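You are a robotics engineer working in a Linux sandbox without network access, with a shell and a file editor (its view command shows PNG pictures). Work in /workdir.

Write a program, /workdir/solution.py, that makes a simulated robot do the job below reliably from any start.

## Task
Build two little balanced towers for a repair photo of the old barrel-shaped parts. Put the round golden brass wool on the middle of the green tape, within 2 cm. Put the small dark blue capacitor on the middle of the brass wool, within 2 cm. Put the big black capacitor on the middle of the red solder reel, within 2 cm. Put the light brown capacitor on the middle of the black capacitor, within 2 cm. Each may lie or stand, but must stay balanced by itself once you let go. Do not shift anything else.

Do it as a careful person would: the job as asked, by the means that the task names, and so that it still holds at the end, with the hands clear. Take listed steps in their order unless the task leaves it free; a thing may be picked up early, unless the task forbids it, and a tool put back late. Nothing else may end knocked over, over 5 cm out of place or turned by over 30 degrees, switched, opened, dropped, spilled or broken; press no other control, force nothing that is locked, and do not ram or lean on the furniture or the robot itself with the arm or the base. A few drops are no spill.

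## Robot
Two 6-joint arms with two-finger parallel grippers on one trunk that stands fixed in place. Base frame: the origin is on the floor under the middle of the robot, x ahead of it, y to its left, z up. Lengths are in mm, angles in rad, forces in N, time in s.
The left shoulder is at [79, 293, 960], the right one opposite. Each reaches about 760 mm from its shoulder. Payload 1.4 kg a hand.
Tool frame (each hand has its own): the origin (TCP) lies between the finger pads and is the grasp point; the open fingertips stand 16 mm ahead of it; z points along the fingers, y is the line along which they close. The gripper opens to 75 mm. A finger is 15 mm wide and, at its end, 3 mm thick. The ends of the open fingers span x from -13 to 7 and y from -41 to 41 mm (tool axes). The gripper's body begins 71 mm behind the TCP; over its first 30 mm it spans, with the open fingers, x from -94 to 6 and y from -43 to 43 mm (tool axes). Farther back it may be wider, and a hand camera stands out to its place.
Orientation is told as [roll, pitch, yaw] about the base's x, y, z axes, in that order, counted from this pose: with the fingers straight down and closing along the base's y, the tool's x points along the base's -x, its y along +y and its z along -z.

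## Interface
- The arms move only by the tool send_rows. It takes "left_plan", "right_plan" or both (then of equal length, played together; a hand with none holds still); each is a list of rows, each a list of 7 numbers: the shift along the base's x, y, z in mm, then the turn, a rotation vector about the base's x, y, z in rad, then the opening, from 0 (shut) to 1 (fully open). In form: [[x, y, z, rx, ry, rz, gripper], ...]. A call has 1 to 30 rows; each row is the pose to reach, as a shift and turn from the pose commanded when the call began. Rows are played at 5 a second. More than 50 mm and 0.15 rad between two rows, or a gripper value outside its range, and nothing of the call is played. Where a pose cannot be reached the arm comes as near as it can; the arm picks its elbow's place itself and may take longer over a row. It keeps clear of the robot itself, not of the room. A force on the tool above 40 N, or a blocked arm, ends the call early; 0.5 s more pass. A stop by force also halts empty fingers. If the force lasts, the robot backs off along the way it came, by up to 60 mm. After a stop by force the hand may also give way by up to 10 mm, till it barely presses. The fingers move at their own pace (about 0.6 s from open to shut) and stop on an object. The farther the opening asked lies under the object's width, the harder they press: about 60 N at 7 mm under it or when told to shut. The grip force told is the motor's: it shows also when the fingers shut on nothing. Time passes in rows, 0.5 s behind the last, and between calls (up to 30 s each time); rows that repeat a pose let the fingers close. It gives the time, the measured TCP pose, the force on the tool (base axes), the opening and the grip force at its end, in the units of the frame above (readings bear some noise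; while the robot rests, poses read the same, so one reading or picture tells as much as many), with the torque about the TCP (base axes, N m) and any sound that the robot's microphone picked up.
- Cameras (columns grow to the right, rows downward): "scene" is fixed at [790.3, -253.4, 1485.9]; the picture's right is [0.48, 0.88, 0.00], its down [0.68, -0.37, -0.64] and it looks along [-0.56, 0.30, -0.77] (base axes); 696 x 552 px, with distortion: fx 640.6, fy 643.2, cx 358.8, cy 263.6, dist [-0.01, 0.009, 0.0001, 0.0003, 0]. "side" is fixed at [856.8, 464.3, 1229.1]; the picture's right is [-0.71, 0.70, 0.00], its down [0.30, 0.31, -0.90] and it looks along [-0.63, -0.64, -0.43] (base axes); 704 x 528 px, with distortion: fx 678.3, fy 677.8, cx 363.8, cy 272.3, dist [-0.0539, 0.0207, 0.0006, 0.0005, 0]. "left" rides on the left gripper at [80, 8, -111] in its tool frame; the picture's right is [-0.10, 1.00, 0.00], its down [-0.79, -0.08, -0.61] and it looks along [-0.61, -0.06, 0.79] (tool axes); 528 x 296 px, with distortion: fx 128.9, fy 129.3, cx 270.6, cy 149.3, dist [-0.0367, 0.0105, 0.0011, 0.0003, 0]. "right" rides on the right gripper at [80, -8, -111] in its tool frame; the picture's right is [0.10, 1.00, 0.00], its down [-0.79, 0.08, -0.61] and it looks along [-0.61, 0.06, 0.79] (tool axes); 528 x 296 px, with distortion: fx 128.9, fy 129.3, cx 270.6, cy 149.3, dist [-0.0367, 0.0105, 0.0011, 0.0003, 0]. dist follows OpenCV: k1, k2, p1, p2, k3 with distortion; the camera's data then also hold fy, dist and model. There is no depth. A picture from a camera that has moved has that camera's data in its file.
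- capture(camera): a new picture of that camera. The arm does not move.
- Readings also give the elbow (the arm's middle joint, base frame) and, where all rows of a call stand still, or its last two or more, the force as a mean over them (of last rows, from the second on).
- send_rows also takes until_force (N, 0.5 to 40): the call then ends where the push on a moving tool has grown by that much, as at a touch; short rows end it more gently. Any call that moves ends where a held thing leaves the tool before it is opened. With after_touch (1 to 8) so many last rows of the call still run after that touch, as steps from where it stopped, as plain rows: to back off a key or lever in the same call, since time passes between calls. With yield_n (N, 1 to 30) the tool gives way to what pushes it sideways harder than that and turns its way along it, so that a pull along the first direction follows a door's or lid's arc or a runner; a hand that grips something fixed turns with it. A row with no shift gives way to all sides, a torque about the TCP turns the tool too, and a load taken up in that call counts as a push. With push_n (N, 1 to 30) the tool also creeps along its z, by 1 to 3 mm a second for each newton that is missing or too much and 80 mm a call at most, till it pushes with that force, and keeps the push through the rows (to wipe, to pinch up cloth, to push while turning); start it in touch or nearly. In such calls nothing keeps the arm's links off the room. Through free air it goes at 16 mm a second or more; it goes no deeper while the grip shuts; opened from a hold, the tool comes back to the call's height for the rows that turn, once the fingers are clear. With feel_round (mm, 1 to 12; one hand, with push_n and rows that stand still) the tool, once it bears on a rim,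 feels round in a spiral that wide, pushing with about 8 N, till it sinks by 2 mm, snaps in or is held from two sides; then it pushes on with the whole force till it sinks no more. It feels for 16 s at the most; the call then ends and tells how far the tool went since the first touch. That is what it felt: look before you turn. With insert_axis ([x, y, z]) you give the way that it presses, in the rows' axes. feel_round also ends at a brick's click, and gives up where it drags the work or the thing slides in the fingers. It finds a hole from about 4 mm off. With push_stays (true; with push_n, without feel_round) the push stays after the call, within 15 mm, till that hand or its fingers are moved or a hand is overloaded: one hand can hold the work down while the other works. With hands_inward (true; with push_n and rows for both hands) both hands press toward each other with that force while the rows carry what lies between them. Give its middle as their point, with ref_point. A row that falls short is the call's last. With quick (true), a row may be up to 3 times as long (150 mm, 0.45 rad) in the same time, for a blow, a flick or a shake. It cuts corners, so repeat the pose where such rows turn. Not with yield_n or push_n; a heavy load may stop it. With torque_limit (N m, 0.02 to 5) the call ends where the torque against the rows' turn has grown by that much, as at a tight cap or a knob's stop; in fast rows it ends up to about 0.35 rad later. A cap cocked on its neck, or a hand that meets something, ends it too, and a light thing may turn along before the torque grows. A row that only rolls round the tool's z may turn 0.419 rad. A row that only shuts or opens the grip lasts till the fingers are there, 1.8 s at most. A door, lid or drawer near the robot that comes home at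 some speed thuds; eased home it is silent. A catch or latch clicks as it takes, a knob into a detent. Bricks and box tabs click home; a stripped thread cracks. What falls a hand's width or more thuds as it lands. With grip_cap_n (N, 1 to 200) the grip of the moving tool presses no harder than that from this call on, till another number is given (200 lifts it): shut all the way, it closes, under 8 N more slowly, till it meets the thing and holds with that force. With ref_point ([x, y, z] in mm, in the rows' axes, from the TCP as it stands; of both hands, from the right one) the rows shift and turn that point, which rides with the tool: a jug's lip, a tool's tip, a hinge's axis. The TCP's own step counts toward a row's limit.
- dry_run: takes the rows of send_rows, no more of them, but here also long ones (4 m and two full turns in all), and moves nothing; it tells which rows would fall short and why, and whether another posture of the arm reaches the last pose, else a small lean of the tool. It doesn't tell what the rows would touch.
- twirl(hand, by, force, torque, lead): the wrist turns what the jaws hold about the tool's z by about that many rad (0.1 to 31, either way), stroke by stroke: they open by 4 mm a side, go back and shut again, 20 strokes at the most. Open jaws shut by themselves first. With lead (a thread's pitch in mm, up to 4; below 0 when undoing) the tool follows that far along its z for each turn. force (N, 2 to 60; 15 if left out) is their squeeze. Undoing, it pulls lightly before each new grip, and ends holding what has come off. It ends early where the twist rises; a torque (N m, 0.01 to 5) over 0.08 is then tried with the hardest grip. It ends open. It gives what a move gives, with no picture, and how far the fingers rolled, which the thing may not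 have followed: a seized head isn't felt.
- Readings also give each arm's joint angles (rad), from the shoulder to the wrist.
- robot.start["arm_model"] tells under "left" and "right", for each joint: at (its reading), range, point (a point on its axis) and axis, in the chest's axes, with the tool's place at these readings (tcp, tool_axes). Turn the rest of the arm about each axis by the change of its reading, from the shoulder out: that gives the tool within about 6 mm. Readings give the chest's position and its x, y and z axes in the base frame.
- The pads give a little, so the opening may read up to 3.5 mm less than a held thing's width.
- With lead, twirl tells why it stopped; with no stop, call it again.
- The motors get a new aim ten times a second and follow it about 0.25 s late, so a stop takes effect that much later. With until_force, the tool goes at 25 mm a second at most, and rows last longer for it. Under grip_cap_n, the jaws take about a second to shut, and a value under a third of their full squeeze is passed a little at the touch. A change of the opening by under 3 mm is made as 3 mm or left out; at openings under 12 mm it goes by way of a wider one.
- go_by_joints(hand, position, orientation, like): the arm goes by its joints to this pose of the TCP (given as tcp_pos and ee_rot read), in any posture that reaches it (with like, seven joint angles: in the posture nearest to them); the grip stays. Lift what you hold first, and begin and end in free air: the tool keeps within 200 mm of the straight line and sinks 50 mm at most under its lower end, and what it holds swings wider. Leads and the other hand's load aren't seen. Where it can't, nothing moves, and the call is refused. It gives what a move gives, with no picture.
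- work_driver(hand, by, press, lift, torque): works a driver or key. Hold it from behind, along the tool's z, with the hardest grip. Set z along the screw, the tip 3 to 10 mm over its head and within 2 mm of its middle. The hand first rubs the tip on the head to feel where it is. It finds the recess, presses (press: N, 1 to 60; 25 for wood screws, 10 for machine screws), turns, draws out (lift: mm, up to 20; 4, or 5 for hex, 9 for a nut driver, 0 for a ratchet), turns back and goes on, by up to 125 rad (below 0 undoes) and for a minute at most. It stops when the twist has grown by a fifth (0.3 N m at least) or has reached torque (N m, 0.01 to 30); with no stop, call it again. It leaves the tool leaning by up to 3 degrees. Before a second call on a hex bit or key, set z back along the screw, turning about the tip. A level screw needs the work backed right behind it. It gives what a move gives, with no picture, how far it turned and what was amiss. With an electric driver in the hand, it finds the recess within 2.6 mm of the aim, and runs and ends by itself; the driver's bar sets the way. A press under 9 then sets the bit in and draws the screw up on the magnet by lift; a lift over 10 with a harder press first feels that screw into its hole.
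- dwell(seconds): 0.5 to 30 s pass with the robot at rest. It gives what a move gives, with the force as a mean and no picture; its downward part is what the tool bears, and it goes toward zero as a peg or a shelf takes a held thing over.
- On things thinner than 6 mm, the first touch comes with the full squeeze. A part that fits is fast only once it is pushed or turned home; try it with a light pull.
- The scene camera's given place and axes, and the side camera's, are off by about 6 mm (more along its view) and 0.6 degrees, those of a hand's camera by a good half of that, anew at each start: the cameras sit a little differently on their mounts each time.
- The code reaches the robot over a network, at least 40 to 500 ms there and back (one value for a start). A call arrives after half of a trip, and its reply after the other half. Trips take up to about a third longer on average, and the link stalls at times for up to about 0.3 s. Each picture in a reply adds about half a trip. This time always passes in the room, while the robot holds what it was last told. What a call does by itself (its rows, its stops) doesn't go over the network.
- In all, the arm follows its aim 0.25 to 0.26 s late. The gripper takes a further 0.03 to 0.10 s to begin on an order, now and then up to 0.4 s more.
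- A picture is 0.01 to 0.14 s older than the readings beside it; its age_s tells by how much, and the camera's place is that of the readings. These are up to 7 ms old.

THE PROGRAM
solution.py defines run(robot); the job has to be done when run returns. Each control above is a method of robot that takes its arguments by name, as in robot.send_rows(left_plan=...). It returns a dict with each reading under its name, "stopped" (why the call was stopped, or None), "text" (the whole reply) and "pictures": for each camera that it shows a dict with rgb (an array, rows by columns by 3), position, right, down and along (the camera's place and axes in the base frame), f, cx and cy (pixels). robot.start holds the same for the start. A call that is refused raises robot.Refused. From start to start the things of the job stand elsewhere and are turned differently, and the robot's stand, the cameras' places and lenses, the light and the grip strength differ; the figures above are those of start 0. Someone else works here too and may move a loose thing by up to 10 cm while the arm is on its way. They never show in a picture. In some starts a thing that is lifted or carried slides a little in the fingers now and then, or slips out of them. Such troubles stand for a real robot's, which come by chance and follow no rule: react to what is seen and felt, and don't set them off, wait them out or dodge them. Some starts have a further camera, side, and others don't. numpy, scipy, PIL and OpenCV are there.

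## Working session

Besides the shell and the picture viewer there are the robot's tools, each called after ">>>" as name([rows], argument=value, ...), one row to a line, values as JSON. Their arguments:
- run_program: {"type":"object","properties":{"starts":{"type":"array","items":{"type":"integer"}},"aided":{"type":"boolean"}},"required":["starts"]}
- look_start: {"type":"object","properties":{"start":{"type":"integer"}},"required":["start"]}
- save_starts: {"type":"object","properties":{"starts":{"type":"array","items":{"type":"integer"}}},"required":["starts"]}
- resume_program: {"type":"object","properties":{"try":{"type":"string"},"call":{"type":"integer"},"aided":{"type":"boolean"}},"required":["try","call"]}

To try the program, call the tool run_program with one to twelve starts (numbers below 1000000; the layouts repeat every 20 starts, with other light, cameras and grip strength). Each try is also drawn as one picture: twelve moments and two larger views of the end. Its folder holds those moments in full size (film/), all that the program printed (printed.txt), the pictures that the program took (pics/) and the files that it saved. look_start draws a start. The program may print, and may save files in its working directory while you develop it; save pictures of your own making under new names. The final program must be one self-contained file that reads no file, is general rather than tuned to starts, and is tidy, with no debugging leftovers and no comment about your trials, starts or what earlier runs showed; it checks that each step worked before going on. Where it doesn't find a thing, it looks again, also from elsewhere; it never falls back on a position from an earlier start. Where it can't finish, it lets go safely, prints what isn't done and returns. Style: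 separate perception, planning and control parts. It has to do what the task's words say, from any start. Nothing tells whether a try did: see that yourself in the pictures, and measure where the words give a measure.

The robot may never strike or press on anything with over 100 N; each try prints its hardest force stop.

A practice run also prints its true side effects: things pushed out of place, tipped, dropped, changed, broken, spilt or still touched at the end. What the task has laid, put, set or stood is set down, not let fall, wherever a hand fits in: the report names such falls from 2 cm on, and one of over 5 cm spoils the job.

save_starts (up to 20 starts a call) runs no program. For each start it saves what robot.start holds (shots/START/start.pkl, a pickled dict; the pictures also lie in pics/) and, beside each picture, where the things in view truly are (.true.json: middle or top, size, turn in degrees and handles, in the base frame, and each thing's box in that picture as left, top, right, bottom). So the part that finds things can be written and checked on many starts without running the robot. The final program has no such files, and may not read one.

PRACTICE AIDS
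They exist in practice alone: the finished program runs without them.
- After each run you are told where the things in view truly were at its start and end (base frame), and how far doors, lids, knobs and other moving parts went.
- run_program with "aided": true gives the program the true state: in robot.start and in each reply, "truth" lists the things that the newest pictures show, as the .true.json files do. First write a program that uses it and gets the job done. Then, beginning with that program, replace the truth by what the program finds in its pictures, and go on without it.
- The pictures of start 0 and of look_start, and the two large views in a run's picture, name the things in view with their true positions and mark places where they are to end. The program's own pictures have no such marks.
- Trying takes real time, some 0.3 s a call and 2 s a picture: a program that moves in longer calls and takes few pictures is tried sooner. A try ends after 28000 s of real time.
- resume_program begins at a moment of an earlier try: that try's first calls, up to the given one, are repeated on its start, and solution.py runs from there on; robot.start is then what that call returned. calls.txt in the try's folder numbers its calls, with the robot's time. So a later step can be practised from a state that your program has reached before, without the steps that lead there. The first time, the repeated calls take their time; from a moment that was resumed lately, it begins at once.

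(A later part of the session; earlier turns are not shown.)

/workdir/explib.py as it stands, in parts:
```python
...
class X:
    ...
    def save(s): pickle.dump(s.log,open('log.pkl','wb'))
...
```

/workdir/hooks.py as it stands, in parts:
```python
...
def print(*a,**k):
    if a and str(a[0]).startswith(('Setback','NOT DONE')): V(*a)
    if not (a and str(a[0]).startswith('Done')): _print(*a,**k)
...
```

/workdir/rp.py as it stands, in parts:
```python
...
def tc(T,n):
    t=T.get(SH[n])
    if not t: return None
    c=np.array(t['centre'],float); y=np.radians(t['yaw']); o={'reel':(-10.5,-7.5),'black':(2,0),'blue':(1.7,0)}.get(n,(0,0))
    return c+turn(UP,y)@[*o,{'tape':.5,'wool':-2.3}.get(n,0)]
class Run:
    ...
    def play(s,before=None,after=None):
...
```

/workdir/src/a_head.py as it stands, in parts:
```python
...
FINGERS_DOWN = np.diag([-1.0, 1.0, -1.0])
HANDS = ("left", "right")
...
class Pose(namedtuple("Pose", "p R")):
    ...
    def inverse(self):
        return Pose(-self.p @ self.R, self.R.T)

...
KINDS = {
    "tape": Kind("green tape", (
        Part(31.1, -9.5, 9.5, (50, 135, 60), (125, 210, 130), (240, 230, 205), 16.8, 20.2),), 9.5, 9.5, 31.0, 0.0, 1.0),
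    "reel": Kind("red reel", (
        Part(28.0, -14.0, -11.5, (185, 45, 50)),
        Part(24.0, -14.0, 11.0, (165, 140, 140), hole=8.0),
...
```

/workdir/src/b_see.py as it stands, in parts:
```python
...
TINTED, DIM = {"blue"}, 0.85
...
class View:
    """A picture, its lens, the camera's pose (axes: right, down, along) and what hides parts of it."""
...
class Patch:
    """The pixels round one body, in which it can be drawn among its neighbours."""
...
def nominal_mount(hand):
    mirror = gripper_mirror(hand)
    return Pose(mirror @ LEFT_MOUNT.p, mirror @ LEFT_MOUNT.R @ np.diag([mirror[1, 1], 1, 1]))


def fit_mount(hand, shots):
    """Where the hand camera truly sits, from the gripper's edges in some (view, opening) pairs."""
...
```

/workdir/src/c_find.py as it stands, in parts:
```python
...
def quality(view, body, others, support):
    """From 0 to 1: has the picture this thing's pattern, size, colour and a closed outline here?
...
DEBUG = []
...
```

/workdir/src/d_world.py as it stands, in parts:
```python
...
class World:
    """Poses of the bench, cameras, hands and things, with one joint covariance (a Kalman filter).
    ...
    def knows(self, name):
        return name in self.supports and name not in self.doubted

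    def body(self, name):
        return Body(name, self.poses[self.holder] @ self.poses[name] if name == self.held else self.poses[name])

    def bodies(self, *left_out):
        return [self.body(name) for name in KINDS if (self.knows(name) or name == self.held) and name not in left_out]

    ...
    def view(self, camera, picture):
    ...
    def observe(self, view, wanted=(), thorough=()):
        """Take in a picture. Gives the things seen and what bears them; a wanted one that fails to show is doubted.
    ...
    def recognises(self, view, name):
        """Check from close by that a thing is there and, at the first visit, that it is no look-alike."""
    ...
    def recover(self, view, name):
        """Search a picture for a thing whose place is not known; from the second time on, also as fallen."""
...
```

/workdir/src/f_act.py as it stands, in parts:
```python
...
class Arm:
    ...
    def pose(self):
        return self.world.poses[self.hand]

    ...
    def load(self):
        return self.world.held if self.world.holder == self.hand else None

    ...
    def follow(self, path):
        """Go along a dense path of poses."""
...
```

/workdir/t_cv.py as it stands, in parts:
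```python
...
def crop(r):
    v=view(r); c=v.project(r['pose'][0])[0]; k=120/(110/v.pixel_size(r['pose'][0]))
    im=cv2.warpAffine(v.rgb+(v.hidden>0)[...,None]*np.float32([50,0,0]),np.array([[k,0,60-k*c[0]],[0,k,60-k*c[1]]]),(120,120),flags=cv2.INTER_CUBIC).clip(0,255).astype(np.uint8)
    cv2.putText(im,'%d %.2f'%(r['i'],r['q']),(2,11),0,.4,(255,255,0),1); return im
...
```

View /workdir/v/m.png

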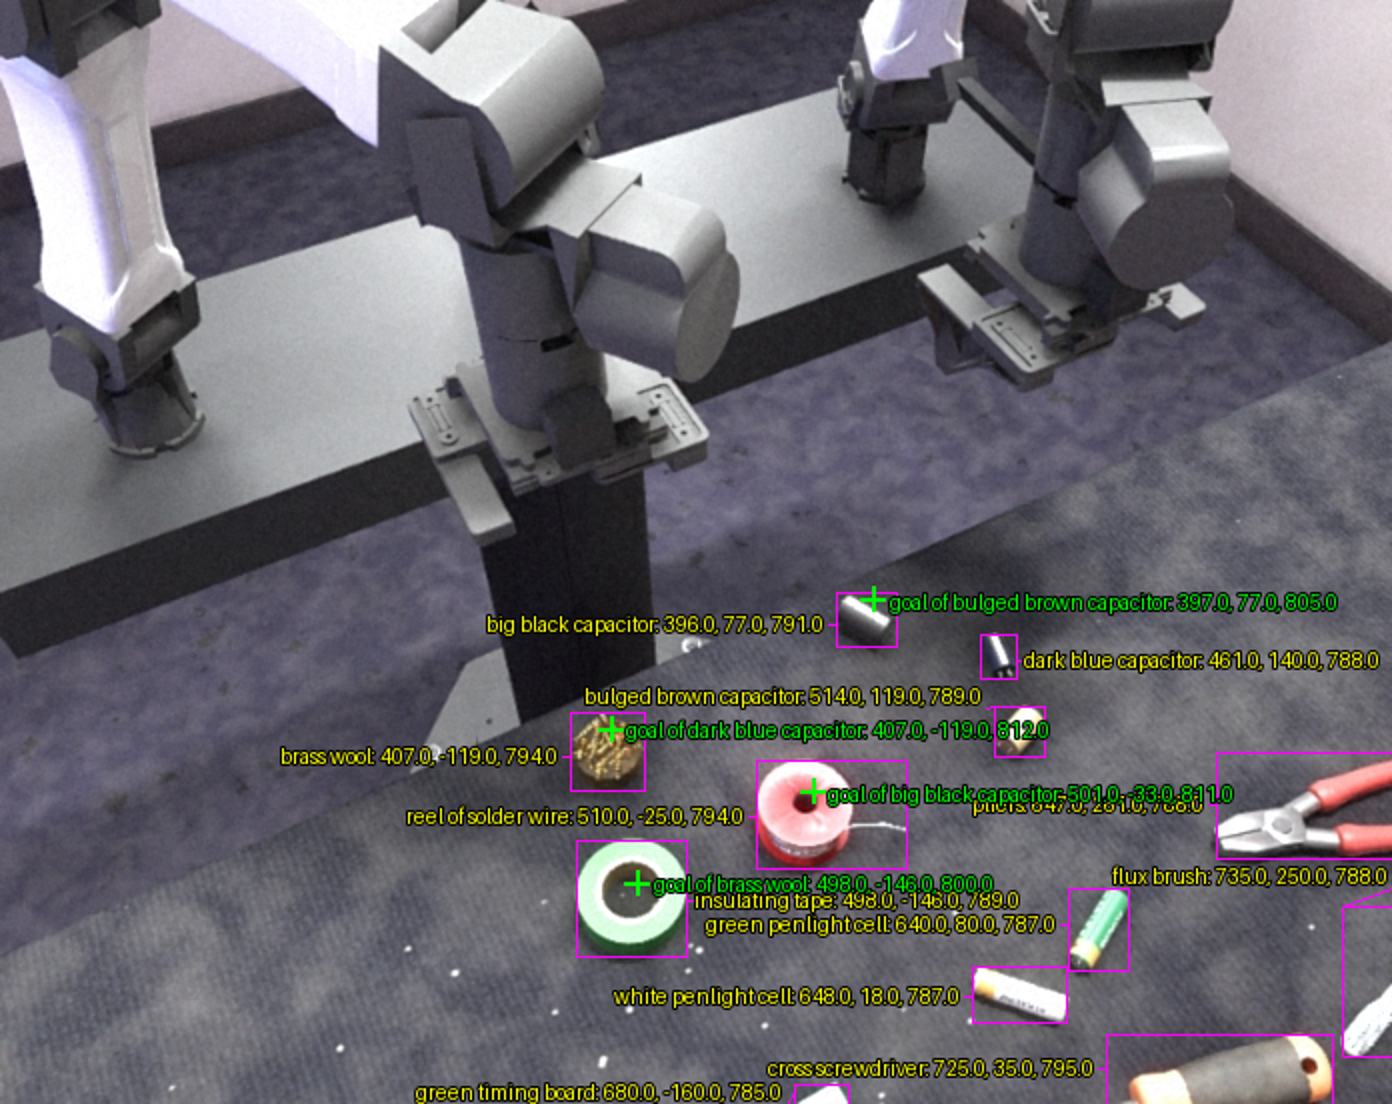

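>>> run_program(starts=[310,311,312,313,314,315,316,317,318,319])

```text
start 310: the program ran to its end; ended at 248 s after 152 calls; force stops 0; side effects: none; picture: runs/036_start310/film.png
truly, at the start (base frame, mm): brass wool middle [446.0, -247.0, 794.0], turned 83.0 degrees; insulating tape middle [586.0, -163.0, 789.0], turned 117.0 degrees; dark blue capacitor middle [504.0, -71.0, 788.0], turned 172.0 degrees; big black capacitor middle [570.0, 72.0, 791.0], turned -143.0 degrees; reel of solder wire middle [602.0, 0.0, 794.0], turned -90.0 degrees; bulged brown capacitor middle [466.0, 91.0, 789.0], turned 22.0 degrees; green penlight cell middle [690.0, 30.0, 787.0], turned -66.0 degrees; pliers middle [697.0, 211.0, 788.0], turned -106.0 degrees; white penlight cell middle [698.0, -32.0, 787.0], turned -138.0 degrees
truly, at the end (base frame, mm): brass wool middle [589.0, -164.0, 813.0], turned 97.0 degrees; insulating tape middle [586.0, -163.0, 789.0], turned 117.0 degrees; dark blue capacitor middle [593.0, -164.0, 836.0], turned -171.0 degrees; big black capacitor middle [593.0, 11.0, 819.0], turned 148.0 degrees; reel of solder wire middle [602.0, 0.0, 794.0], turned -90.0 degrees; bulged brown capacitor middle [588.0, 13.0, 839.0], turned -32.0 degrees
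truly, parts that move: soldering station switch turns from -12 (shut) to 12 (open) degrees: -12 at the start, -12 to -12 on the way, -12 at the end; flux remover spray trigger turns from 0 (shut) to 20 (open) degrees: -0 at the start, -0 to -0 on the way, -0 at the end; desk fan speed dial turns from 0 (shut) to 120 (open) degrees: 0 at the start, 0 to 0 on the way, 0 at the end; desk fan vanes turns from 0 (shut) to 180 (open) degrees: 0 at the start, 0 to 0 on the way, 0 at the end
Setback: the brass wool has been moved.
Done: the brass wool on the middle of the green tape.
Done: the dark blue capacitor on the middle of the brass wool.
Done: the big black capacitor on the middle of the red reel.
Done: the light brown capacitor on the middle of the big black capacitor.

start 311: the program ran to its end; ended at 267 s after 160 calls; force stops 0; side effects: none; picture: runs/036_start311/film.png
truly, at the start (base frame, mm): brass wool middle [471.0, -113.0, 794.0], turned -65.0 degrees; insulating tape middle [517.0, -27.0, 789.0], turned 86.0 degrees; dark blue capacitor middle [449.0, -35.0, 788.0], turned 128.0 degrees; big black capacitor middle [462.0, 232.0, 791.0], turned -52.0 degrees; reel of solder wire middle [547.0, 121.0, 794.0], turned -110.0 degrees; bulged brown capacitor middle [438.0, 149.0, 789.0], turned 82.0 degrees; green penlight cell middle [640.0, 130.0, 787.0], turned -66.0 degrees; test socket switch middle [370.0, -700.0, 690.0], turned to 12.0 degrees (shut -12.0, open 12.0); white penlight cell middle [648.0, 68.0, 787.0], turned -138.0 degrees; spare cord plug middle [525.0, -704.0, 787.0], turned -90.0 degrees; brass spring middle [407.0, -802.0, 805.0], turned 118.0 degrees; rosin stick middle [436.0, -799.0, 808.0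], turned -92.0 degrees; pliers middle [647.0, 311.0, 788.0], turned -106.0 degrees
truly, at the end (base frame, mm): brass wool middle [515.0, -28.0, 813.0], turned -55.0 degrees; insulating tape middle [517.0, -27.0, 789.0], turned 86.0 degrees; dark blue capacitor middle [517.0, -27.0, 836.0], turned -150.0 degrees; big black capacitor middle [542.0, 134.0, 819.0], turned -20.0 degrees; reel of solder wire middle [547.0, 121.0, 794.0], turned -110.0 degrees; bulged brown capacitor middle [540.0, 135.0, 839.0], turned 160.0 degrees; test socket switch middle [370.0, -700.0, 690.0], turned to 12.0 degrees (shut -12.0, open 12.0); spare cord plug middle [525.0, -704.0, 787.0], turned -90.0 degrees; dusting brush middle [637.0, 540.0, 788.0], turned -89.0 degrees; brass spring middle [407.0, -802.0, 805.0], turned 118.0 degrees; rosin stick middle [436.0, -799.0, 808.0], turned -92.0 degrees; pliers middle [647.0, 311.0, 788.0], turned -106.0 degrees
truly, parts that move: test socket switch turns from -12 (shut) to 12 (open) degrees: 12 at the start, 12 to 12 on the way, 12 at the end; soldering station switch turns from -12 (shut) to 12 (open) degrees: -12 at the start, -12 to -12 on the way, -12 at the end; desk fan speed dial turns from 0 (shut) to 120 (open) degrees: 0 at the start, 0 to 0 on the way, 0 at the end; desk fan vanes turns from 0 (shut) to 180 (open) degrees: 0 at the start, 0 to 0 on the way, 0 at the end
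Done: the brass wool on the middle of the green tape.
Done: the dark blue capacitor on the middle of the brass wool.
Done: the big black capacitor on the middle of the red reel.
Done: the light brown capacitor on the middle of the big black capacitor.

start 312: the program ran to its end; ended at 229 s after 135 calls; force stops 0; side effects: none; picture: runs/036_start312/film.png
truly, at the start (base frame, mm): brass wool middle [321.0, -59.0, 794.0], turned -89.0 degrees; insulating tape middle [501.0, -85.0, 789.0], turned -6.0 degrees; dark blue capacitor middle [362.0, 94.0, 788.0], turned 18.0 degrees; big black capacitor middle [342.0, 188.0, 791.0], turned 92.0 degrees; reel of solder wire middle [484.0, 37.0, 794.0], turned 101.0 degrees; bulged brown capacitor middle [382.0, 139.0, 789.0], turned 65.0 degrees; pliers middle [597.0, 261.0, 788.0], turned -106.0 degrees; green penlight cell middle [590.0, 80.0, 787.0], turned -66.0 degrees; white penlight cell middle [598.0, 18.0, 787.0], turned -138.0 degrees; green timing board middle [630.0, -160.0, 785.0], turned -90.0 degrees; flux brush middle [685.0, 250.0, 788.0], turned -77.0 degrees; cement resistor middle [600.0, -270.0, 784.0], turned -20.0 degrees; dusting brush middle [587.0, 490.0, 788.0], turned -89.0 degrees; cross screwdriver middle [675.0, 35.0, 795.0], turned -107.0 degrees; block battery middle [735.0, 385.0, 804.0], turned -55.0 degrees
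truly, at the end (base frame, mm): brass wool middle [500.0, -87.0, 813.0], turned -109.0 degrees; insulating tape middle [501.0, -85.0, 789.0], turned -6.0 degrees; dark blue capacitor middle [504.0, -87.0, 836.0], turned 31.0 degrees; big black capacitor middle [493.0, 29.0, 819.0], turned 150.0 degrees; reel of solder wire middle [484.0, 37.0, 794.0], turned 101.0 degrees; bulged brown capacitor middle [489.0, 32.0, 839.0], turned 151.0 degrees; dusting brush middle [587.0, 490.0, 788.0], turned -89.0 degrees; pliers middle [597.0, 261.0, 788.0], turned -106.0 degrees; cement resistor middle [600.0, -270.0, 784.0], turned -20.0 degrees; sponge middle [560.0, 690.0, 796.0]; spare cord plug middle [475.0, -754.0, 787.0], turned -90.0 degrees; soldering iron cord middle [663.0, -421.0, 786.0]
truly, parts that move: flux remover spray trigger turns from 0 (shut) to 20 (open) degrees: -0 at the start, -0 to -0 on the way, -0 at the end; desk fan speed dial turns from 0 (shut) to 120 (open) degrees: 0 at the start, 0 to 0 on the way, 0 at the end; desk fan vanes turns from 0 (shut) to 180 (open) degrees: 0 at the start, 0 to 0 on the way, 0 at the end
Done: the brass wool on the middle of the green tape.
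Done: the dark blue capacitor on the middle of the brass wool.
Done: the big black capacitor on the middle of the red reel.
Done: the light brown capacitor on the middle of the big black capacitor.

start 313: the program ran to its end; ended at 219 s after 136 calls; force stops 0; side effects: none; picture: runs/036_start313/film.png
truly, at the start (base frame, mm): brass wool middle [389.0, -91.0, 794.0], turned 77.0 degrees; insulating tape middle [571.0, -207.0, 789.0], turned -125.0 degrees; dark blue capacitor middle [494.0, 83.0, 788.0], turned -155.0 degrees; big black capacitor middle [432.0, 93.0, 791.0], turned 20.0 degrees; reel of solder wire middle [575.0, 0.0, 794.0], turned -91.0 degrees; bulged brown capacitor middle [365.0, 23.0, 789.0], turned -87.0 degrees; cement resistor middle [650.0, -320.0, 784.0], turned -20.0 degrees; green timing board middle [680.0, -210.0, 785.0], turned -90.0 degrees; white penlight cell middle [648.0, -32.0, 787.0], turned -138.0 degrees; green penlight cell middle [640.0, 30.0, 787.0], turned -66.0 degrees; pliers middle [647.0, 211.0, 788.0], turned -106.0 degrees
truly, at the end (base frame, mm): brass wool middle [573.0, -209.0, 813.0], turned 57.0 degrees; insulating tape middle [571.0, -207.0, 789.0], turned -125.0 degrees; dark blue capacitor middle [570.0, -211.0, 836.0], turned -170.0 degrees; big black capacitor middle [567.0, 12.0, 819.0], turned -30.0 degrees; reel of solder wire middle [575.0, 0.0, 794.0], turned -91.0 degrees; bulged brown capacitor middle [566.0, 14.0, 839.0], turned -29.0 degrees; dusting brush middle [637.0, 440.0, 788.0], turned -89.0 degrees
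truly, parts that move: soldering station switch turns from -12 (shut) to 12 (open) degrees: -12 at the start, -12 to -12 on the way, -12 at the end; flux remover spray trigger turns from 0 (shut) to 20 (open) degrees: -0 at the start, -0 to -0 on the way, -0 at the end; temperature dial turns from -120 (shut) to 120 (open) degrees: -120 at the start, -120 to -120 on the way, -120 at the end; desk fan speed dial turns from 0 (shut) to 120 (open) degrees: 0 at the start, 0 to 0 on the way, 0 at the end; desk fan vanes turns from 0 (shut) to 180 (open) degrees: 0 at the start, 0 to 0 on the way, 0 at the end
Done: the brass wool on the middle of the green tape.
Done: the dark blue capacitor on the middle of the brass wool.
Done: the big black capacitor on the middle of the red reel.
Done: the light brown capacitor on the middle of the big black capacitor.

start 314: the program ran to its end; ended at 228 s after 130 calls; force stops 0; side effects: none; picture: runs/036_start314/film.png
truly, at the start (base frame, mm): brass wool middle [450.0, 81.0, 794.0], turned -10.0 degrees; insulating tape middle [506.0, -53.0, 789.0], turned -1.0 degrees; dark blue capacitor middle [413.0, 26.0, 788.0], turned 178.0 degrees; big black capacitor middle [372.0, 218.0, 791.0], turned -174.0 degrees; reel of solder wire middle [548.0, 88.0, 794.0], turned 80.0 degrees; bulged brown capacitor middle [378.0, 78.0, 789.0], turned -12.0 degrees; green penlight cell middle [640.0, 130.0, 787.0], turned -66.0 degrees; pliers middle [647.0, 311.0, 788.0], turned -106.0 degrees; white penlight cell middle [648.0, 68.0, 787.0], turned -138.0 degrees; cross screwdriver middle [725.0, 85.0, 795.0], turned -107.0 degrees; flux brush middle [735.0, 300.0, 788.0], turned -77.0 degrees
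truly, at the end (base frame, mm): brass wool middle [505.0, -55.0, 813.0], turned -19.0 degrees; insulating tape middle [506.0, -53.0, 789.0], turned -1.0 degrees; dark blue capacitor middle [508.0, -54.0, 836.0], turned -150.0 degrees; big black capacitor middle [554.0, 76.0, 819.0], turned 159.0 degrees; reel of solder wire middle [548.0, 88.0, 794.0], turned 80.0 degrees; bulged brown capacitor middle [554.0, 75.0, 839.0], turned -22.0 degrees; dusting brush middle [637.0, 540.0, 788.0], turned -89.0 degrees; spare cord plug middle [525.0, -704.0, 787.0], turned -90.0 degrees; brass spring middle [407.0, -802.0, 805.0], turned 118.0 degrees; pliers middle [647.0, 311.0, 788.0], turned -106.0 degrees; rosin stick middle [436.0, -799.0, 808.0], turned -92.0 degrees
truly, parts that move: test socket switch turns from -12 (shut) to 12 (open) degrees: 12 at the start, 12 to 12 on the way, 12 at the end; desk fan speed dial turns from 0 (shut) to 120 (open) degrees: 0 at the start, 0 to 0 on the way, 0 at the end; soldering station switch turns from -12 (shut) to 12 (open) degrees: -12 at the start, -12 to -12 on the way, -12 at the end; flux remover spray trigger turns from 0 (shut) to 20 (open) degrees: -0 at the start, -0 to -0 on the way, -0 at the end; desk fan vanes turns from 0 (shut) to 180 (open) degrees: 0 at the start, 0 to 0 on the way, 0 at the end
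Done: the brass wool on the middle of the green tape.
Done: the dark blue capacitor on the middle of the brass wool.
Done: the big black capacitor on the middle of the red reel.
Done: the light brown capacitor on the middle of the big black capacitor.

start 315: the program ran to its end; ended at 294 s after 148 calls; force stops 0; side effects: none; picture: runs/036_start315/film.png
truly, at the start (base frame, mm): brass wool middle [513.0, -159.0, 794.0], turned 93.0 degrees; insulating tape middle [558.0, -70.0, 789.0], turned 123.0 degrees; dark blue capacitor middle [390.0, 115.0, 788.0], turned 67.0 degrees; big black capacitor middle [406.0, -68.0, 791.0], turned -43.0 degrees; reel of solder wire middle [550.0, 117.0, 794.0], turned 95.0 degrees; bulged brown capacitor middle [421.0, 8.0, 789.0], turned -118.0 degrees; green penlight cell middle [640.0, 80.0, 787.0], turned -66.0 degrees; white penlight cell middle [648.0, 18.0, 787.0], turned -138.0 degrees; pliers middle [647.0, 261.0, 788.0], turned -106.0 degrees; cross screwdriver middle [725.0, 35.0, 795.0], turned -107.0 degrees
truly, at the end (base frame, mm): brass wool middle [558.0, -71.0, 813.0], turned 93.0 degrees; insulating tape middle [558.0, -70.0, 789.0], turned 123.0 degrees; dark blue capacitor middle [555.0, -75.0, 836.0], turned 30.0 degrees; big black capacitor middle [559.0, 108.0, 819.0], turned -20.0 degrees; reel of solder wire middle [550.0, 117.0, 794.0], turned 95.0 degrees; bulged brown capacitor middle [557.0, 110.0, 839.0], turned -19.0 degrees; dusting brush middle [637.0, 490.0, 788.0], turned -89.0 degrees
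truly, parts that move: soldering station switch turns from -12 (shut) to 12 (open) degrees: -12 at the start, -12 to -12 on the way, -12 at the end; temperature dial turns from -120 (shut) to 120 (open) degrees: -120 at the start, -120 to -120 on the way, -120 at the end; flux remover spray trigger turns from 0 (shut) to 20 (open) degrees: -0 at the start, -0 to -0 on the way, -0 at the end; desk fan speed dial turns from 0 (shut) to 120 (open) degrees: 0 at the start, 0 to 0 on the way, 0 at the end; desk fan vanes turns from 0 (shut) to 180 (open) degrees: 0 at the start, 0 to 0 on the way, 0 at the end
Done: the brass wool on the middle of the green tape.
Done: the dark blue capacitor on the middle of the brass wool.
Done: the big black capacitor on the middle of the red reel.
Done: the light brown capacitor on the middle of the big black capacitor.

start 316: the program ran to its end; ended at 240 s after 138 calls; force stops 0; side effects: none; picture: runs/036_start316/film.png
truly, at the start (base frame, mm): brass wool middle [498.0, 4.0, 794.0], turned 55.0 degrees; insulating tape middle [491.0, -100.0, 789.0], turned 12.0 degrees; dark blue capacitor middle [333.0, 68.0, 788.0], turned -88.0 degrees; big black capacitor middle [348.0, 153.0, 791.0], turned 96.0 degrees; reel of solder wire middle [437.0, 210.0, 794.0], turned 85.0 degrees; bulged brown capacitor middle [466.0, 73.0, 789.0], turned -55.0 degrees; green penlight cell middle [590.0, 130.0, 787.0], turned -66.0 degrees; pliers middle [597.0, 311.0, 788.0], turned -106.0 degrees; white penlight cell middle [598.0, 68.0, 787.0], turned -138.0 degrees; flux brush middle [685.0, 300.0, 788.0], turned -77.0 degrees; cross screwdriver middle [675.0, 85.0, 795.0], turned -107.0 degrees; cement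 resistor middle [600.0, -220.0, 784.0], turned -20.0 degrees; green timing board middle [630.0, -110.0, 785.0], turned -90.0 degrees
truly, at the end (base frame, mm): brass wool middle [491.0, -100.0, 813.0], turned 45.0 degrees; insulating tape middle [491.0, -100.0, 789.0], turned 12.0 degrees; dark blue capacitor middle [496.0, -99.0, 836.0], turned -150.0 degrees; big black capacitor middle [441.0, 200.0, 819.0], turned 170.0 degrees; reel of solder wire middle [437.0, 210.0, 794.0], turned 85.0 degrees; bulged brown capacitor middle [440.0, 202.0, 839.0], turned -9.0 degrees; dusting brush middle [587.0, 540.0, 788.0], turned -89.0 degrees; spare cord plug middle [475.0, -704.0, 787.0], turned -90.0 degrees; pliers middle [597.0, 311.0, 788.0], turned -106.0 degrees; brass spring middle [357.0, -802.0, 805.0], turned 118.0 degrees; rosin stick middle [386.0, -799.0, 808.0], turned -92.0 degrees; black parts tin middle [392.0, -801.0, 791.0], turned -90.0 degrees; soldering iron cord middle [663.0, -371.0, 786.0]
truly, parts that move: test socket switch turns from -12 (shut) to 12 (open) degrees: 12 at the start, 12 to 12 on the way, 12 at the end; desk fan speed dial turns from 0 (shut) to 120 (open) degrees: 0 at the start, 0 to 0 on the way, 0 at the end; flux remover spray trigger turns from 0 (shut) to 20 (open) degrees: -0 at the start, -0 to -0 on the way, -0 at the end; soldering station switch turns from -12 (shut) to 12 (open) degrees: -12 at the start, -12 to -12 on the way, -12 at the end; desk fan vanes turns from 0 (shut) to 180 (open) degrees: 0 at the start, 0 to 0 on the way, 0 at the end
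Done: the brass wool on the middle of the green tape.
Done: the dark blue capacitor on the middle of the brass wool.
Done: the big black capacitor on the middle of the red reel.
Done: the light brown capacitor on the middle of the big black capacitor.

start 317: the program ran to its end; ended at 281 s after 162 calls; force stops 0; side effects: none; picture: runs/036_start317/film.png
truly, at the start (base frame, mm): brass wool middle [462.0, -71.0, 794.0], turned 147.0 degrees; insulating tape middle [606.0, -180.0, 789.0], turned -69.0 degrees; dark blue capacitor middle [418.0, -13.0, 788.0], turned -15.0 degrees; big black capacitor middle [432.0, 51.0, 791.0], turned -101.0 degrees; reel of solder wire middle [576.0, 65.0, 794.0], turned -25.0 degrees; bulged brown capacitor middle [433.0, 98.0, 789.0], turned -178.0 degrees; white penlight cell middle [698.0, -32.0, 787.0], turned -138.0 degrees
truly, at the end (base frame, mm): brass wool middle [606.0, -181.0, 813.0], turned 141.0 degrees; insulating tape middle [606.0, -180.0, 789.0], turned -69.0 degrees; dark blue capacitor middle [607.0, -181.0, 836.0], turned 10.0 degrees; big black capacitor middle [565.0, 62.0, 819.0], turned -30.0 degrees; reel of solder wire middle [576.0, 65.0, 794.0], turned -25.0 degrees; bulged brown capacitor middle [561.0, 64.0, 839.0], turned 151.0 degrees
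truly, parts that move: desk fan speed dial turns from 0 (shut) to 120 (open) degrees: 0 at the start, 0 to 0 on the way, 0 at the end; soldering station switch turns from -12 (shut) to 12 (open) degrees: -12 at the start, -12 to -12 on the way, -12 at the end; flux remover spray trigger turns from 0 (shut) to 20 (open) degrees: -0 at the start, -0 to -0 on the way, -0 at the end; temperature dial turns from -120 (shut) to 120 (open) degrees: -120 at the start, -120 to -120 on the way, -120 at the end; desk fan vanes turns from 0 (shut) to 180 (open) degrees: 0 at the start, 0 to 0 on the way, 0 at the end
Setback: the fingers missed the brass wool.
Done: the brass wool on the middle of the green tape.
Done: the dark blue capacitor on the middle of the brass wool.
Done: the big black capacitor on the middle of the red reel.
Done: the light brown capacitor on the middle of the big black capacitor.

start 318: the program ran to its end; ended at 224 s after 134 calls; force stops 0; side effects: none; picture: runs/036_start318/film.png
truly, at the start (base frame, mm): brass wool middle [366.0, -155.0, 794.0], turned 109.0 degrees; insulating tape middle [489.0, -106.0, 789.0], turned 1.0 degrees; dark blue capacitor middle [311.0, -60.0, 788.0], turned 130.0 degrees; big black capacitor middle [443.0, 29.0, 791.0], turned -127.0 degrees; reel of solder wire middle [458.0, 174.0, 794.0], turned -51.0 degrees; bulged brown capacitor middle [333.0, 162.0, 789.0], turned 25.0 degrees; green penlight cell middle [590.0, 80.0, 787.0], turned -66.0 degrees; white penlight cell middle [598.0, 18.0, 787.0], turned -138.0 degrees; green timing board middle [630.0, -160.0, 785.0], turned -90.0 degrees; pliers middle [597.0, 261.0, 788.0], turned -106.0 degrees; cement resistor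 middle [600.0, -270.0, 784.0], turned -20.0 degrees; cross screwdriver middle [675.0, 35.0, 795.0], turned -107.0 degrees; flux brush middle [685.0, 250.0, 788.0], turned -77.0 degrees
truly, at the end (base frame, mm): brass wool middle [490.0, -107.0, 813.0], turned 99.0 degrees; insulating tape middle [489.0, -106.0, 789.0], turned 1.0 degrees; dark blue capacitor middle [492.0, -109.0, 836.0], turned 20.0 degrees; big black capacitor middle [443.0, 178.0, 819.0], turned -20.0 degrees; reel of solder wire middle [458.0, 174.0, 794.0], turned -51.0 degrees; bulged brown capacitor middle [440.0, 179.0, 839.0], turned -20.0 degrees; dusting brush middle [587.0, 490.0, 788.0], turned -89.0 degrees; pliers middle [597.0, 261.0, 788.0], turned -106.0 degrees; cement resistor middle [600.0, -270.0, 784.0], turned -20.0 degrees; spare cord plug middle [475.0, -754.0, 787.0], turned -90.0 degrees; soldering iron cord middle [663.0, -421.0, 786.0]
truly, parts that move: soldering station switch turns from -12 (shut) to 12 (open) degrees: -12 at the start, -12 to -12 on the way, -12 at the end; flux remover spray trigger turns from 0 (shut) to 20 (open) degrees: -0 at the start, -0 to -0 on the way, -0 at the end; desk fan speed dial turns from 0 (shut) to 120 (open) degrees: 0 at the start, 0 to 0 on the way, 0 at the end; desk fan vanes turns from 0 (shut) to 180 (open) degrees: 0 at the start, 0 to 0 on the way, 0 at the end
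Done: the brass wool on the middle of the green tape.
Done: the dark blue capacitor on the middle of the brass wool.
Done: the big black capacitor on the middle of the red reel.
Done: the light brown capacitor on the middle of the big black capacitor.

start 319: the program ran to its end; ended at 248 s after 146 calls; force stops 0; side effects: none; picture: runs/036_start319/film.png
truly, at the start (base frame, mm): brass wool middle [458.0, 30.0, 794.0], turned -77.0 degrees; insulating tape middle [541.0, -112.0, 789.0], turned 61.0 degrees; dark blue capacitor middle [360.0, -36.0, 788.0], turned -118.0 degrees; big black capacitor middle [500.0, 185.0, 791.0], turned 94.0 degrees; reel of solder wire middle [570.0, 67.0, 794.0], turned -97.0 degrees; bulged brown capacitor middle [429.0, 87.0, 789.0], turned 16.0 degrees; pliers middle [647.0, 261.0, 788.0], turned -106.0 degrees; green penlight cell middle [640.0, 80.0, 787.0], turned -66.0 degrees
truly, at the end (base frame, mm): brass wool middle [543.0, -112.0, 813.0], turned -96.0 degrees; insulating tape middle [541.0, -112.0, 789.0], turned 62.0 degrees; dark blue capacitor middle [546.0, -113.0, 836.0], turned -160.0 degrees; big black capacitor middle [570.0, 77.0, 819.0], turned 159.0 degrees; reel of solder wire middle [570.0, 67.0, 794.0], turned -97.0 degrees; bulged brown capacitor middle [568.0, 78.0, 839.0], turned -21.0 degrees; dusting brush middle [637.0, 490.0, 788.0], turned -89.0 degrees
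truly, parts that move: test socket switch turns from -12 (shut) to 12 (open) degrees: 12 at the start, 12 to 12 on the way, 12 at the end; desk fan speed dial turns from 0 (shut) to 120 (open) degrees: 0 at the start, 0 to 0 on the way, 0 at the end; soldering station switch turns from -12 (shut) to 12 (open) degrees: -12 at the start, -12 to -12 on the way, -12 at the end; flux remover spray trigger turns from 0 (shut) to 20 (open) degrees: -0 at the start, -0 to -0 on the way, -0 at the end; desk fan vanes turns from 0 (shut) to 180 (open) degrees: 0 at the start, 0 to 0 on the way, 0 at the end
Done: the brass wool on the middle of the green tape.
Done: the dark blue capacitor on the middle of the brass wool.
Done: the big black capacitor on the middle of the red reel.
Done: the light brown capacitor on the middle of the big black capacitor.
```

```bash
cd /workdir; head -40 runs/036_start317/calls.txt | cut -c1-260; ls runs/036_start317/pics | grep png | head -20 | tr '\n' ' '
```

```text
1 16.7 s send_rows
2 16.8 s capture
3 20.4 s send_rows
4 20.6 s capture
5 21.4 s capture
6 26.2 s send_rows
7 26.4 s capture
8 29.2 s send_rows
9 29.3 s capture
10 31.4 s send_rows
11 31.6 s capture
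12 34.1 s send_rows
13 35.5 s send_rows
14 37.0 s send_rows
15 38.4 s send_rows
16 43.8 s send_rows
17 45.5 s send_rows
18 47.1 s send_rows
19 48.8 s send_rows
20 52.2 s send_rows
21 52.3 s capture
22 58.1 s send_rows
23 58.3 s capture
24 61.3 s send_rows
25 61.5 s capture
26 64.0 s send_rows
27 64.2 s capture
28 67.5 s send_rows
29 68.6 s send_rows
30 70.0 s send_rows
31 71.4 s send_rows
32 72.9 s send_rows
33 76.1 s send_rows
34 78.2 s send_rows
35 79.9 s send_rows
36 81.7 s send_rows
37 82.8 s send_rows
38 82.9 s capture
39 85.8 s send_rows
40 85.9 s capture
000_left.png 000_right.png 000_scene.png 000_side.png 003_left.png 005_right.png 006_scene.png 008_right.png 011_right.png 013_right.png 026_scene.png 029_right.png 031_right.png 034_right.png 048_right.png 050_right.png 053_right.png 060_right.png 064_right.png 068_scene.png 
```

View /workdir/runs/036_start317/film.png

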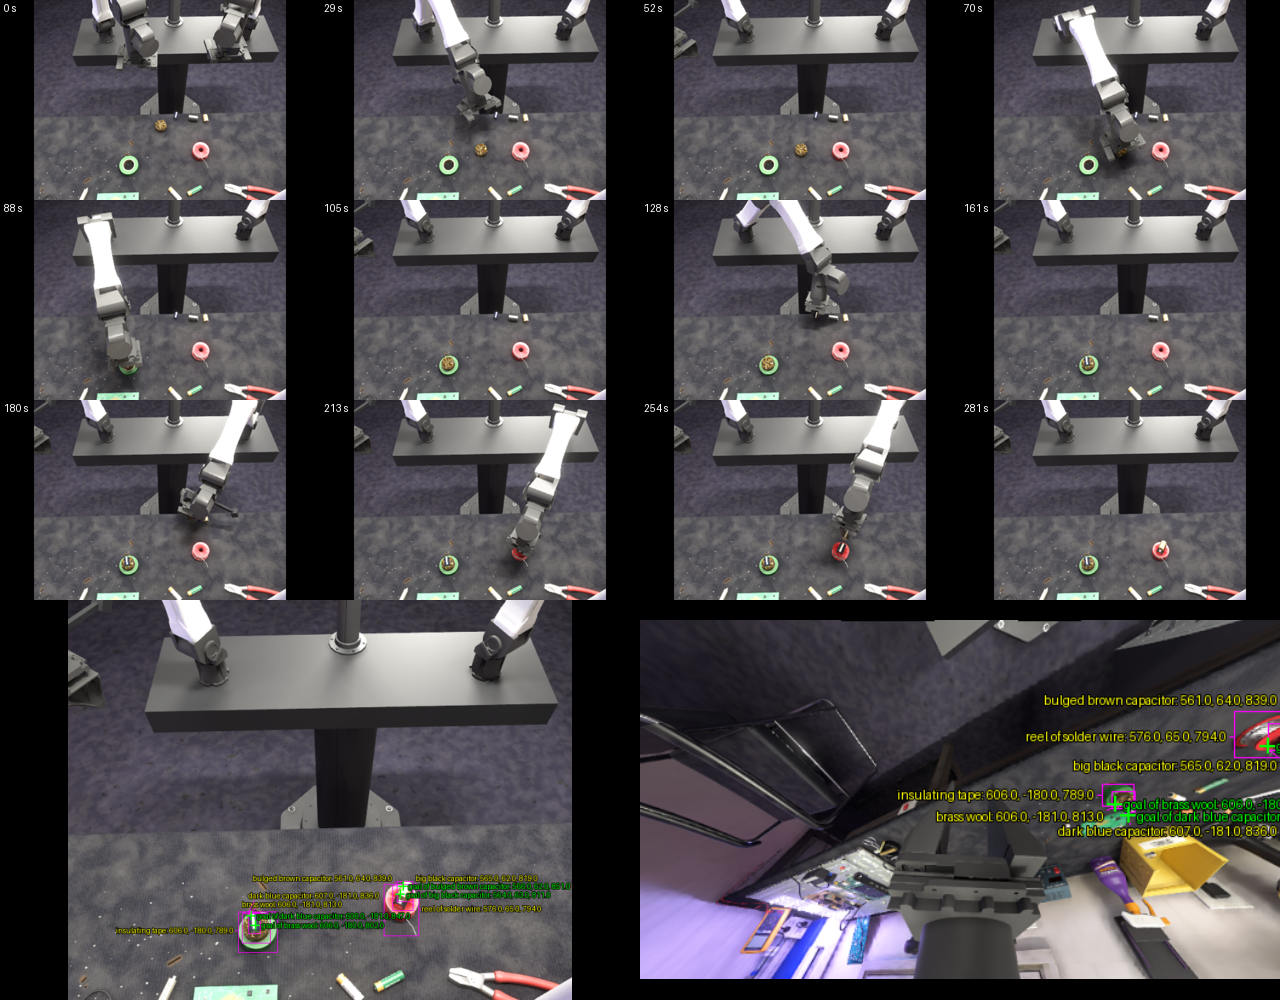

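```bash
cd /workdir && python3 -c "
from PIL import Image
ims=[Image.open(f'runs/036_start317/pics/{i:03d}_right.png') for i in (8,11,13)]
W=Image.new('RGB',(3*500,500))
for k,im in enumerate(ims): W.paste(im.crop((170,20,370,220)).resize((500,500),Image.BICUBIC),(500*k,0))
W.save('v/m.png')"
```

```text
(no output)
```

View /workdir/v/m.png

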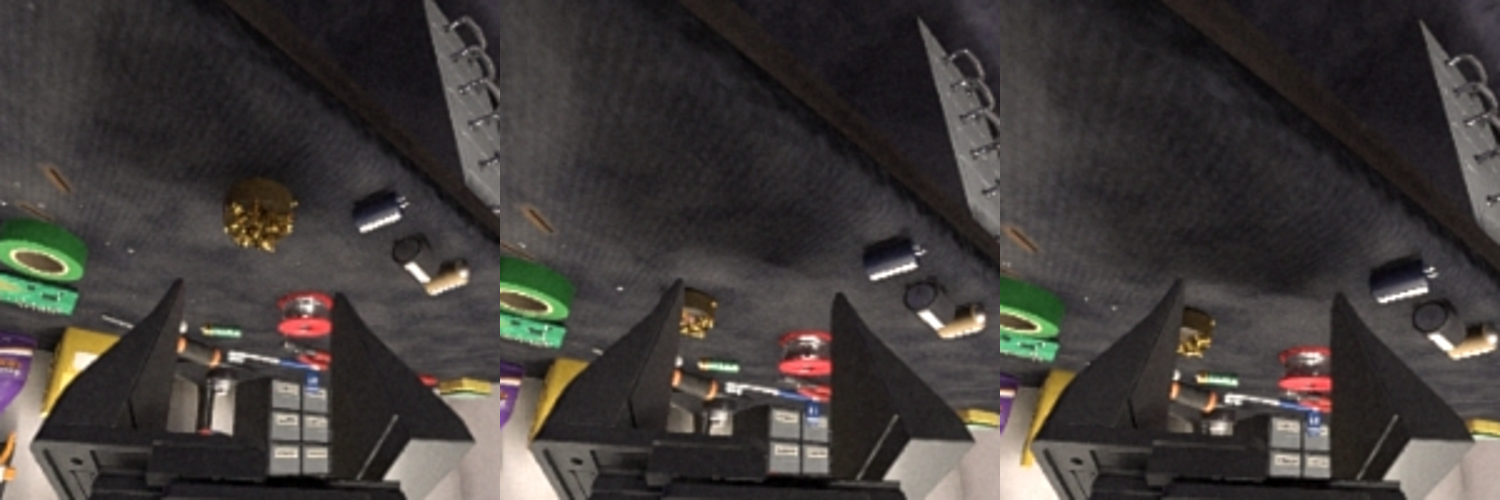

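```bash
cd /workdir && cat runs/036_start317/pics/011_right.json | head -c 700; echo; cat > t_ghost.py <<'E'
from rp import *
import b_see,c_find,os
exec(os.environ.get('PATCH',''))
d='runs/036_start317'
def pic(f):
    j=json.load(open(f'{d}/pics/{f}.json')); j['rgb']=cv2.imread(f'{d}/pics/{f}.png')[...,::-1].copy(); return j
st=pickle.load(open('shots/17/start.pkl','rb'))
w=World(st)
last=[]
_l=b_see.likeness
def lk(c,g,*a):
    if np.ndim(c)==0: last[:]=[c,g]
    return _l(c,g,*a)
b_see.likeness=lk
def TR(w,view,name,res,sur):
    if sys._getframe(2).f_code.co_name!='oddness': print('     %s sc %.2f sur %.1f nz %.1f'%(name,res.score,sur,res.noise),res.amounts[:3],'corr %.2f gain %.2f'%tuple(last))
d_world.TRACE=TR
v=w.view('scene',pic('006_scene'))
for n in KINDS: w.recover(v,n)
w.mounts['right']=fit_mount('right',[(View('right',pic(f)),75.) for f in('000_right','005_right')])
for f in('008_right','011_right','013_right'):
    p=pic(f); tool=View('right',p).pose@nominal_mount('right').inverse()
    w.follow('right',{'right_ee_rot':Rot.from_matrix(tool.R@FINGERS_DOWN).as_euler('xyz'),'right_tcp_pos':tool.p,'right_gripper_width':71.})
    v=w.view('right',p); print(f); print(w.recognises(v,'wool') if f[:3]=='008' else w.observe(v,['wool']),w.poses['wool'].p)
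    if w.knows('wool'): c_find.DEBUG.clear(); print('quality',quality(v,w.body('wool'),w.bodies('wool'),None),np.round(c_find.DEBUG,2).tolist())
E
OMP_NUM_THREADS=1 OPENBLAS_NUM_THREADS=1 python3 t_ghost.py
```

```text
{"position": [340.9, -152.4, 891.1], "right": [-0.5845, 0.8098, -0.051], "down": [0.3069, 0.2788, 0.91], "along": [0.7511, 0.5162, -0.4115], "f": 128.9, "cx": 270.6, "cy": 149.3, "fy": 129.3, "dist": [-0.0367, 0.0105, 0.0011, 0.0003, 0], "model": "radial", "age_s": 0.03}
     tape sc 0.90 sur 0.0 nz 13.4 [-0.   0.1 -1.8] corr 0.90 gain 1.46
     reel sc 0.68 sur 0.2 nz 28.8 [ 0.2 -0.2  4.7] corr 0.68 gain 1.18
     wool sc 0.84 sur 0.0 nz 37.7 [0.  0.4 0.5] corr 0.84 gain 1.42
     brown sc 0.89 sur 0.2 nz 10.5 [0.1 0.2 8.7] corr 0.89 gain 1.21
     black sc 0.80 sur 0.7 nz 13.1 [ 0.2 -1.1  2. ] corr 0.80 gain 1.23
     blue sc 0.92 sur 0.4 nz 14.6 [ -0.3   0.3 -22.4] corr 0.92 gain 1.22
008_right
     tape sc 0.84 sur 1.1 nz 11.2 [  0.2 -10.7  -5.8] corr 0.84 gain 0.95
     blue sc 0.90 sur 1.1 nz 14.5 [ 0.7 -7.2  0. ] corr 0.90 gain 1.69
     black sc 0.88 sur 1.1 nz 8.8 [  0.3  -0.9 -14. ] corr 0.88 gain 1.22
     reel sc 0.71 sur 1.4 nz 18.1 [-0.9  1.7  1.4] corr 0.71 gain 0.85
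     brown sc 0.60 sur 1.3 nz 10.6 [ 0.9  0.1 -3.6] corr 0.60 gain 0.71
     wool sc 0.53 sur 0.4 nz 20.1 [-0.8  0.8  3. ] corr 0.53 gain 0.55
     wool sc 0.53 sur 0.3 nz 20.1 [-0.7  0.8  2.7] corr 0.53 gain 0.54
True [465.6 -69.9 790.5]
quality 0.3085759714394856 [[0.45, 0.58, 0.29, -0.59, 0.0, 3.52]]
011_right
     tape sc 0.78 sur 0.9 nz 15.7 [ 1.1  0.  -1.6] corr 0.78 gain 0.93
     blue sc 0.86 sur 0.9 nz 15.6 [ 0.4  0.7 -1.6] corr 0.86 gain 1.74
     black sc 0.79 sur 1.8 nz 10.0 [ -0.4  -0.4 -15.3] corr 0.79 gain 1.05
     reel sc 0.55 sur 2.1 nz 27.3 [-0.1  1.5  1. ] corr 0.55 gain 0.70
     brown sc 0.56 sur 0.8 nz 12.4 [ 0.6 -0.1 -0.8] corr 0.56 gain 0.70
     wool sc 0.36 sur 2.8 nz 5.7 [  2.4  -0.3 -15.3] corr 0.39 gain 0.33
     wool sc 0.65 sur 11.1 nz 5.3 [-22.5  -3.  -22.6] corr 0.65 gain 0.51
{'tape', 'wool', 'brown', 'black', 'blue', 'reel'} [472.5 -83.6 790.5]
quality 0.00045388632052626186 [[0.48, -2.1, -0.94, 2.68, 0.0, 1.2]]
013_right
     blue sc 0.82 sur 0.6 nz 19.0 [0.2 0.5 2.4] corr 0.82 gain 1.77
     tape sc 0.70 sur 0.1 nz 16.5 [ 0. -0.  2.] corr 0.70 gain 0.91
     black sc 0.73 sur 0.7 nz 11.4 [-0.5 -0.1 -3.4] corr 0.73 gain 0.95
     brown sc 0.53 sur 0.9 nz 12.3 [0.3 0.2 5.5] corr 0.53 gain 0.70
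     wool sc 0.59 sur 6.6 nz 5.1 [ -0.8  -3.2 -25.9] corr 0.59 gain 0.45
     reel sc 0.45 sur 6.9 nz 27.5 [-1.9 -1.3 11.9] corr 0.45 gain 0.56
{'wool', 'tape', 'brown', 'black', 'blue'} [470.5 -85.2 790.5]
quality 0.003602188947032087 [[0.29, 0.72, -1.06, 2.33, 0.0, 1.09]]
```

```bash
cd /workdir && export OMP_NUM_THREADS=1 OPENBLAS_NUM_THREADS=1; PATCH="b_see.TINTED.add('wool')" python3 t_ghost.py | grep -v -E "tape sc|reel sc|brown sc|black sc|blue sc"; cat t_find.py; cat > t_wsc.py <<'E'
# wool scores with and without the tint mix, at the same fitted poses
from rp import *
import b_see
OUT=[]
_sc=b_see.Patch.score; ALT={}
def sc(p,pose,region):
    if p.name!='wool': return _sc(p,pose,region)
    b_see.TINTED.add('wool'); ALT['s']=_sc(p,pose,region); b_see.TINTED.discard('wool'); return _sc(p,pose,region)
b_see.Patch.score=sc
def TR(w,view,name,res,sur):
    if name=='wool' and sys._getframe(2).f_code.co_name!='oddness':
        T=R.T[CUR[0]]; t=tc(T,'wool')
        OUT.append((R.d,CUR[0],view.camera in HANDS,w.supports['wool'],CUR[1],res.score,ALT['s'],res.noise,np.linalg.norm((w.poses['wool'].p-t)[:2]) if t is not None else -1))
d_world.TRACE=TR
for d in sys.argv[2:]:
    R=Run(d); CUR=[0,False]
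    def before(s,w,v,e):
        CUR[0]=e[2]; CUR[1]=e[0]=='recognises' and e[1][1]=='wool' or (e[0]=='observe' and len(e[1])>1 and 'wool' in e[1][1])
    try: R.play(before)
    except Exception as x: print(d,repr(x))
    pickle.dump(OUT,open(sys.argv[1],'wb'))
E
(timeout 560 python3 t_wsc.py f1.pkl runs/030_start4[0-5] runs/014_start1[4-5] > o1.txt 2>&1 &) ; timeout 540 python3 t_wsc.py f2.pkl runs/030_start4[6-9] runs/030_start5* runs/014_start1[6-7] > o2.txt 2>&1; cat o1.txt o2.txt
```

```text
     wool sc 0.92 sur 0.0 nz 37.9 [ 0.   0.2 10.1] corr 0.92 gain 0.86
008_right
     wool sc 0.87 sur 0.8 nz 19.7 [-1.9 -4.3 -0.1] corr 0.87 gain 0.55
     wool sc 0.87 sur 0.8 nz 19.8 [-1.8 -4.3  0.7] corr 0.87 gain 0.55
True [465.7 -70.  790.4]
quality 0.616449352421945 [[0.89, 0.55, 0.25, -0.6, 0.0, 3.56]]
011_right
     wool sc 0.00 sur 2.9 nz 5.8 [  2.5   0.5 -15.2] corr 0.07 gain 0.02
     wool sc 0.00 sur 0.6 nz 5.7 [ 4.3 -0.1 -9.3] corr 0.04 gain 0.01
{'black', 'reel', 'blue', 'brown', 'tape'} [465.5 -69.7 790.5]
013_right
     wool sc 0.01 sur 4.9 nz 6.2 [  2.6  -1.5 -16.2] corr 0.10 gain 0.02
     wool sc 0.01 sur 1.7 nz 6.0 [  3.3  -2.2 -16.5] corr 0.09 gain 0.02
{'blue', 'brown', 'tape', 'black'} [465.5 -69.6 790.5]
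from dev import *; import c_find; from c_find import *; import time
cv2.setNumThreads(1)
def start_view(s,cam):
    v=View(cam,s['pictures'][cam])
    for h in HANDS:
        K=Kinematics(s['arm_model'][h],np.array(s['chest position']))
        v.hidden|=v.arm_mask(K,Pose(np.array(s[h+'_tcp_pos']),Rot.from_euler('xyz',s[h+'_ee_rot']).as_matrix()@FINGERS_DOWN),75)
    return v
if __name__=='__main__':
  cam=sys.argv[1]; R=[]
  for i in range(int(sys.argv[2]),int(sys.argv[3])):
    s,T=load(i)
    if cam not in s['pictures']: continue
    c_find.ENOUGH=2; v=start_view(s,cam); others=[]; off=np.zeros(3); t0=time.time()
    for n in KINDS:
        tb=truebody(T,n); c=search(v,n,tiles(WORK_AREA,125,780),others)
        if n=='tape' and c and np.linalg.norm(c[0].body.pose.p-tb.pose.p)<70: off=c[0].body.pose.p-tb.pose.p
        d=[np.linalg.norm((a.body.pose.p-off-tb.pose.p)[:2]) for a in c]
        for a,e in zip(c,d):
            DEBUG.clear(); quality(v,a.body,others)
            R.append(dict(i=i,n=n,cam=cam,pose=tuple(a.body.pose),q=a.quality,f=DEBUG[0] if DEBUG else None,true=e<14,dy=wrap(yaw_of(a.body.pose)-yaw_of(tb.pose))))
        good=[a for a,e in zip(c,d) if e<14]
        if good: others.append(good[0].body)
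        else: print(cam,i,n,'missed',np.round(d),off,share_in_sight(v,tb,[]))
  print(time.time()-t0)
  pickle.dump(R,open(f'cand_{cam}_{sys.argv[2]}.pkl','wb'))
```

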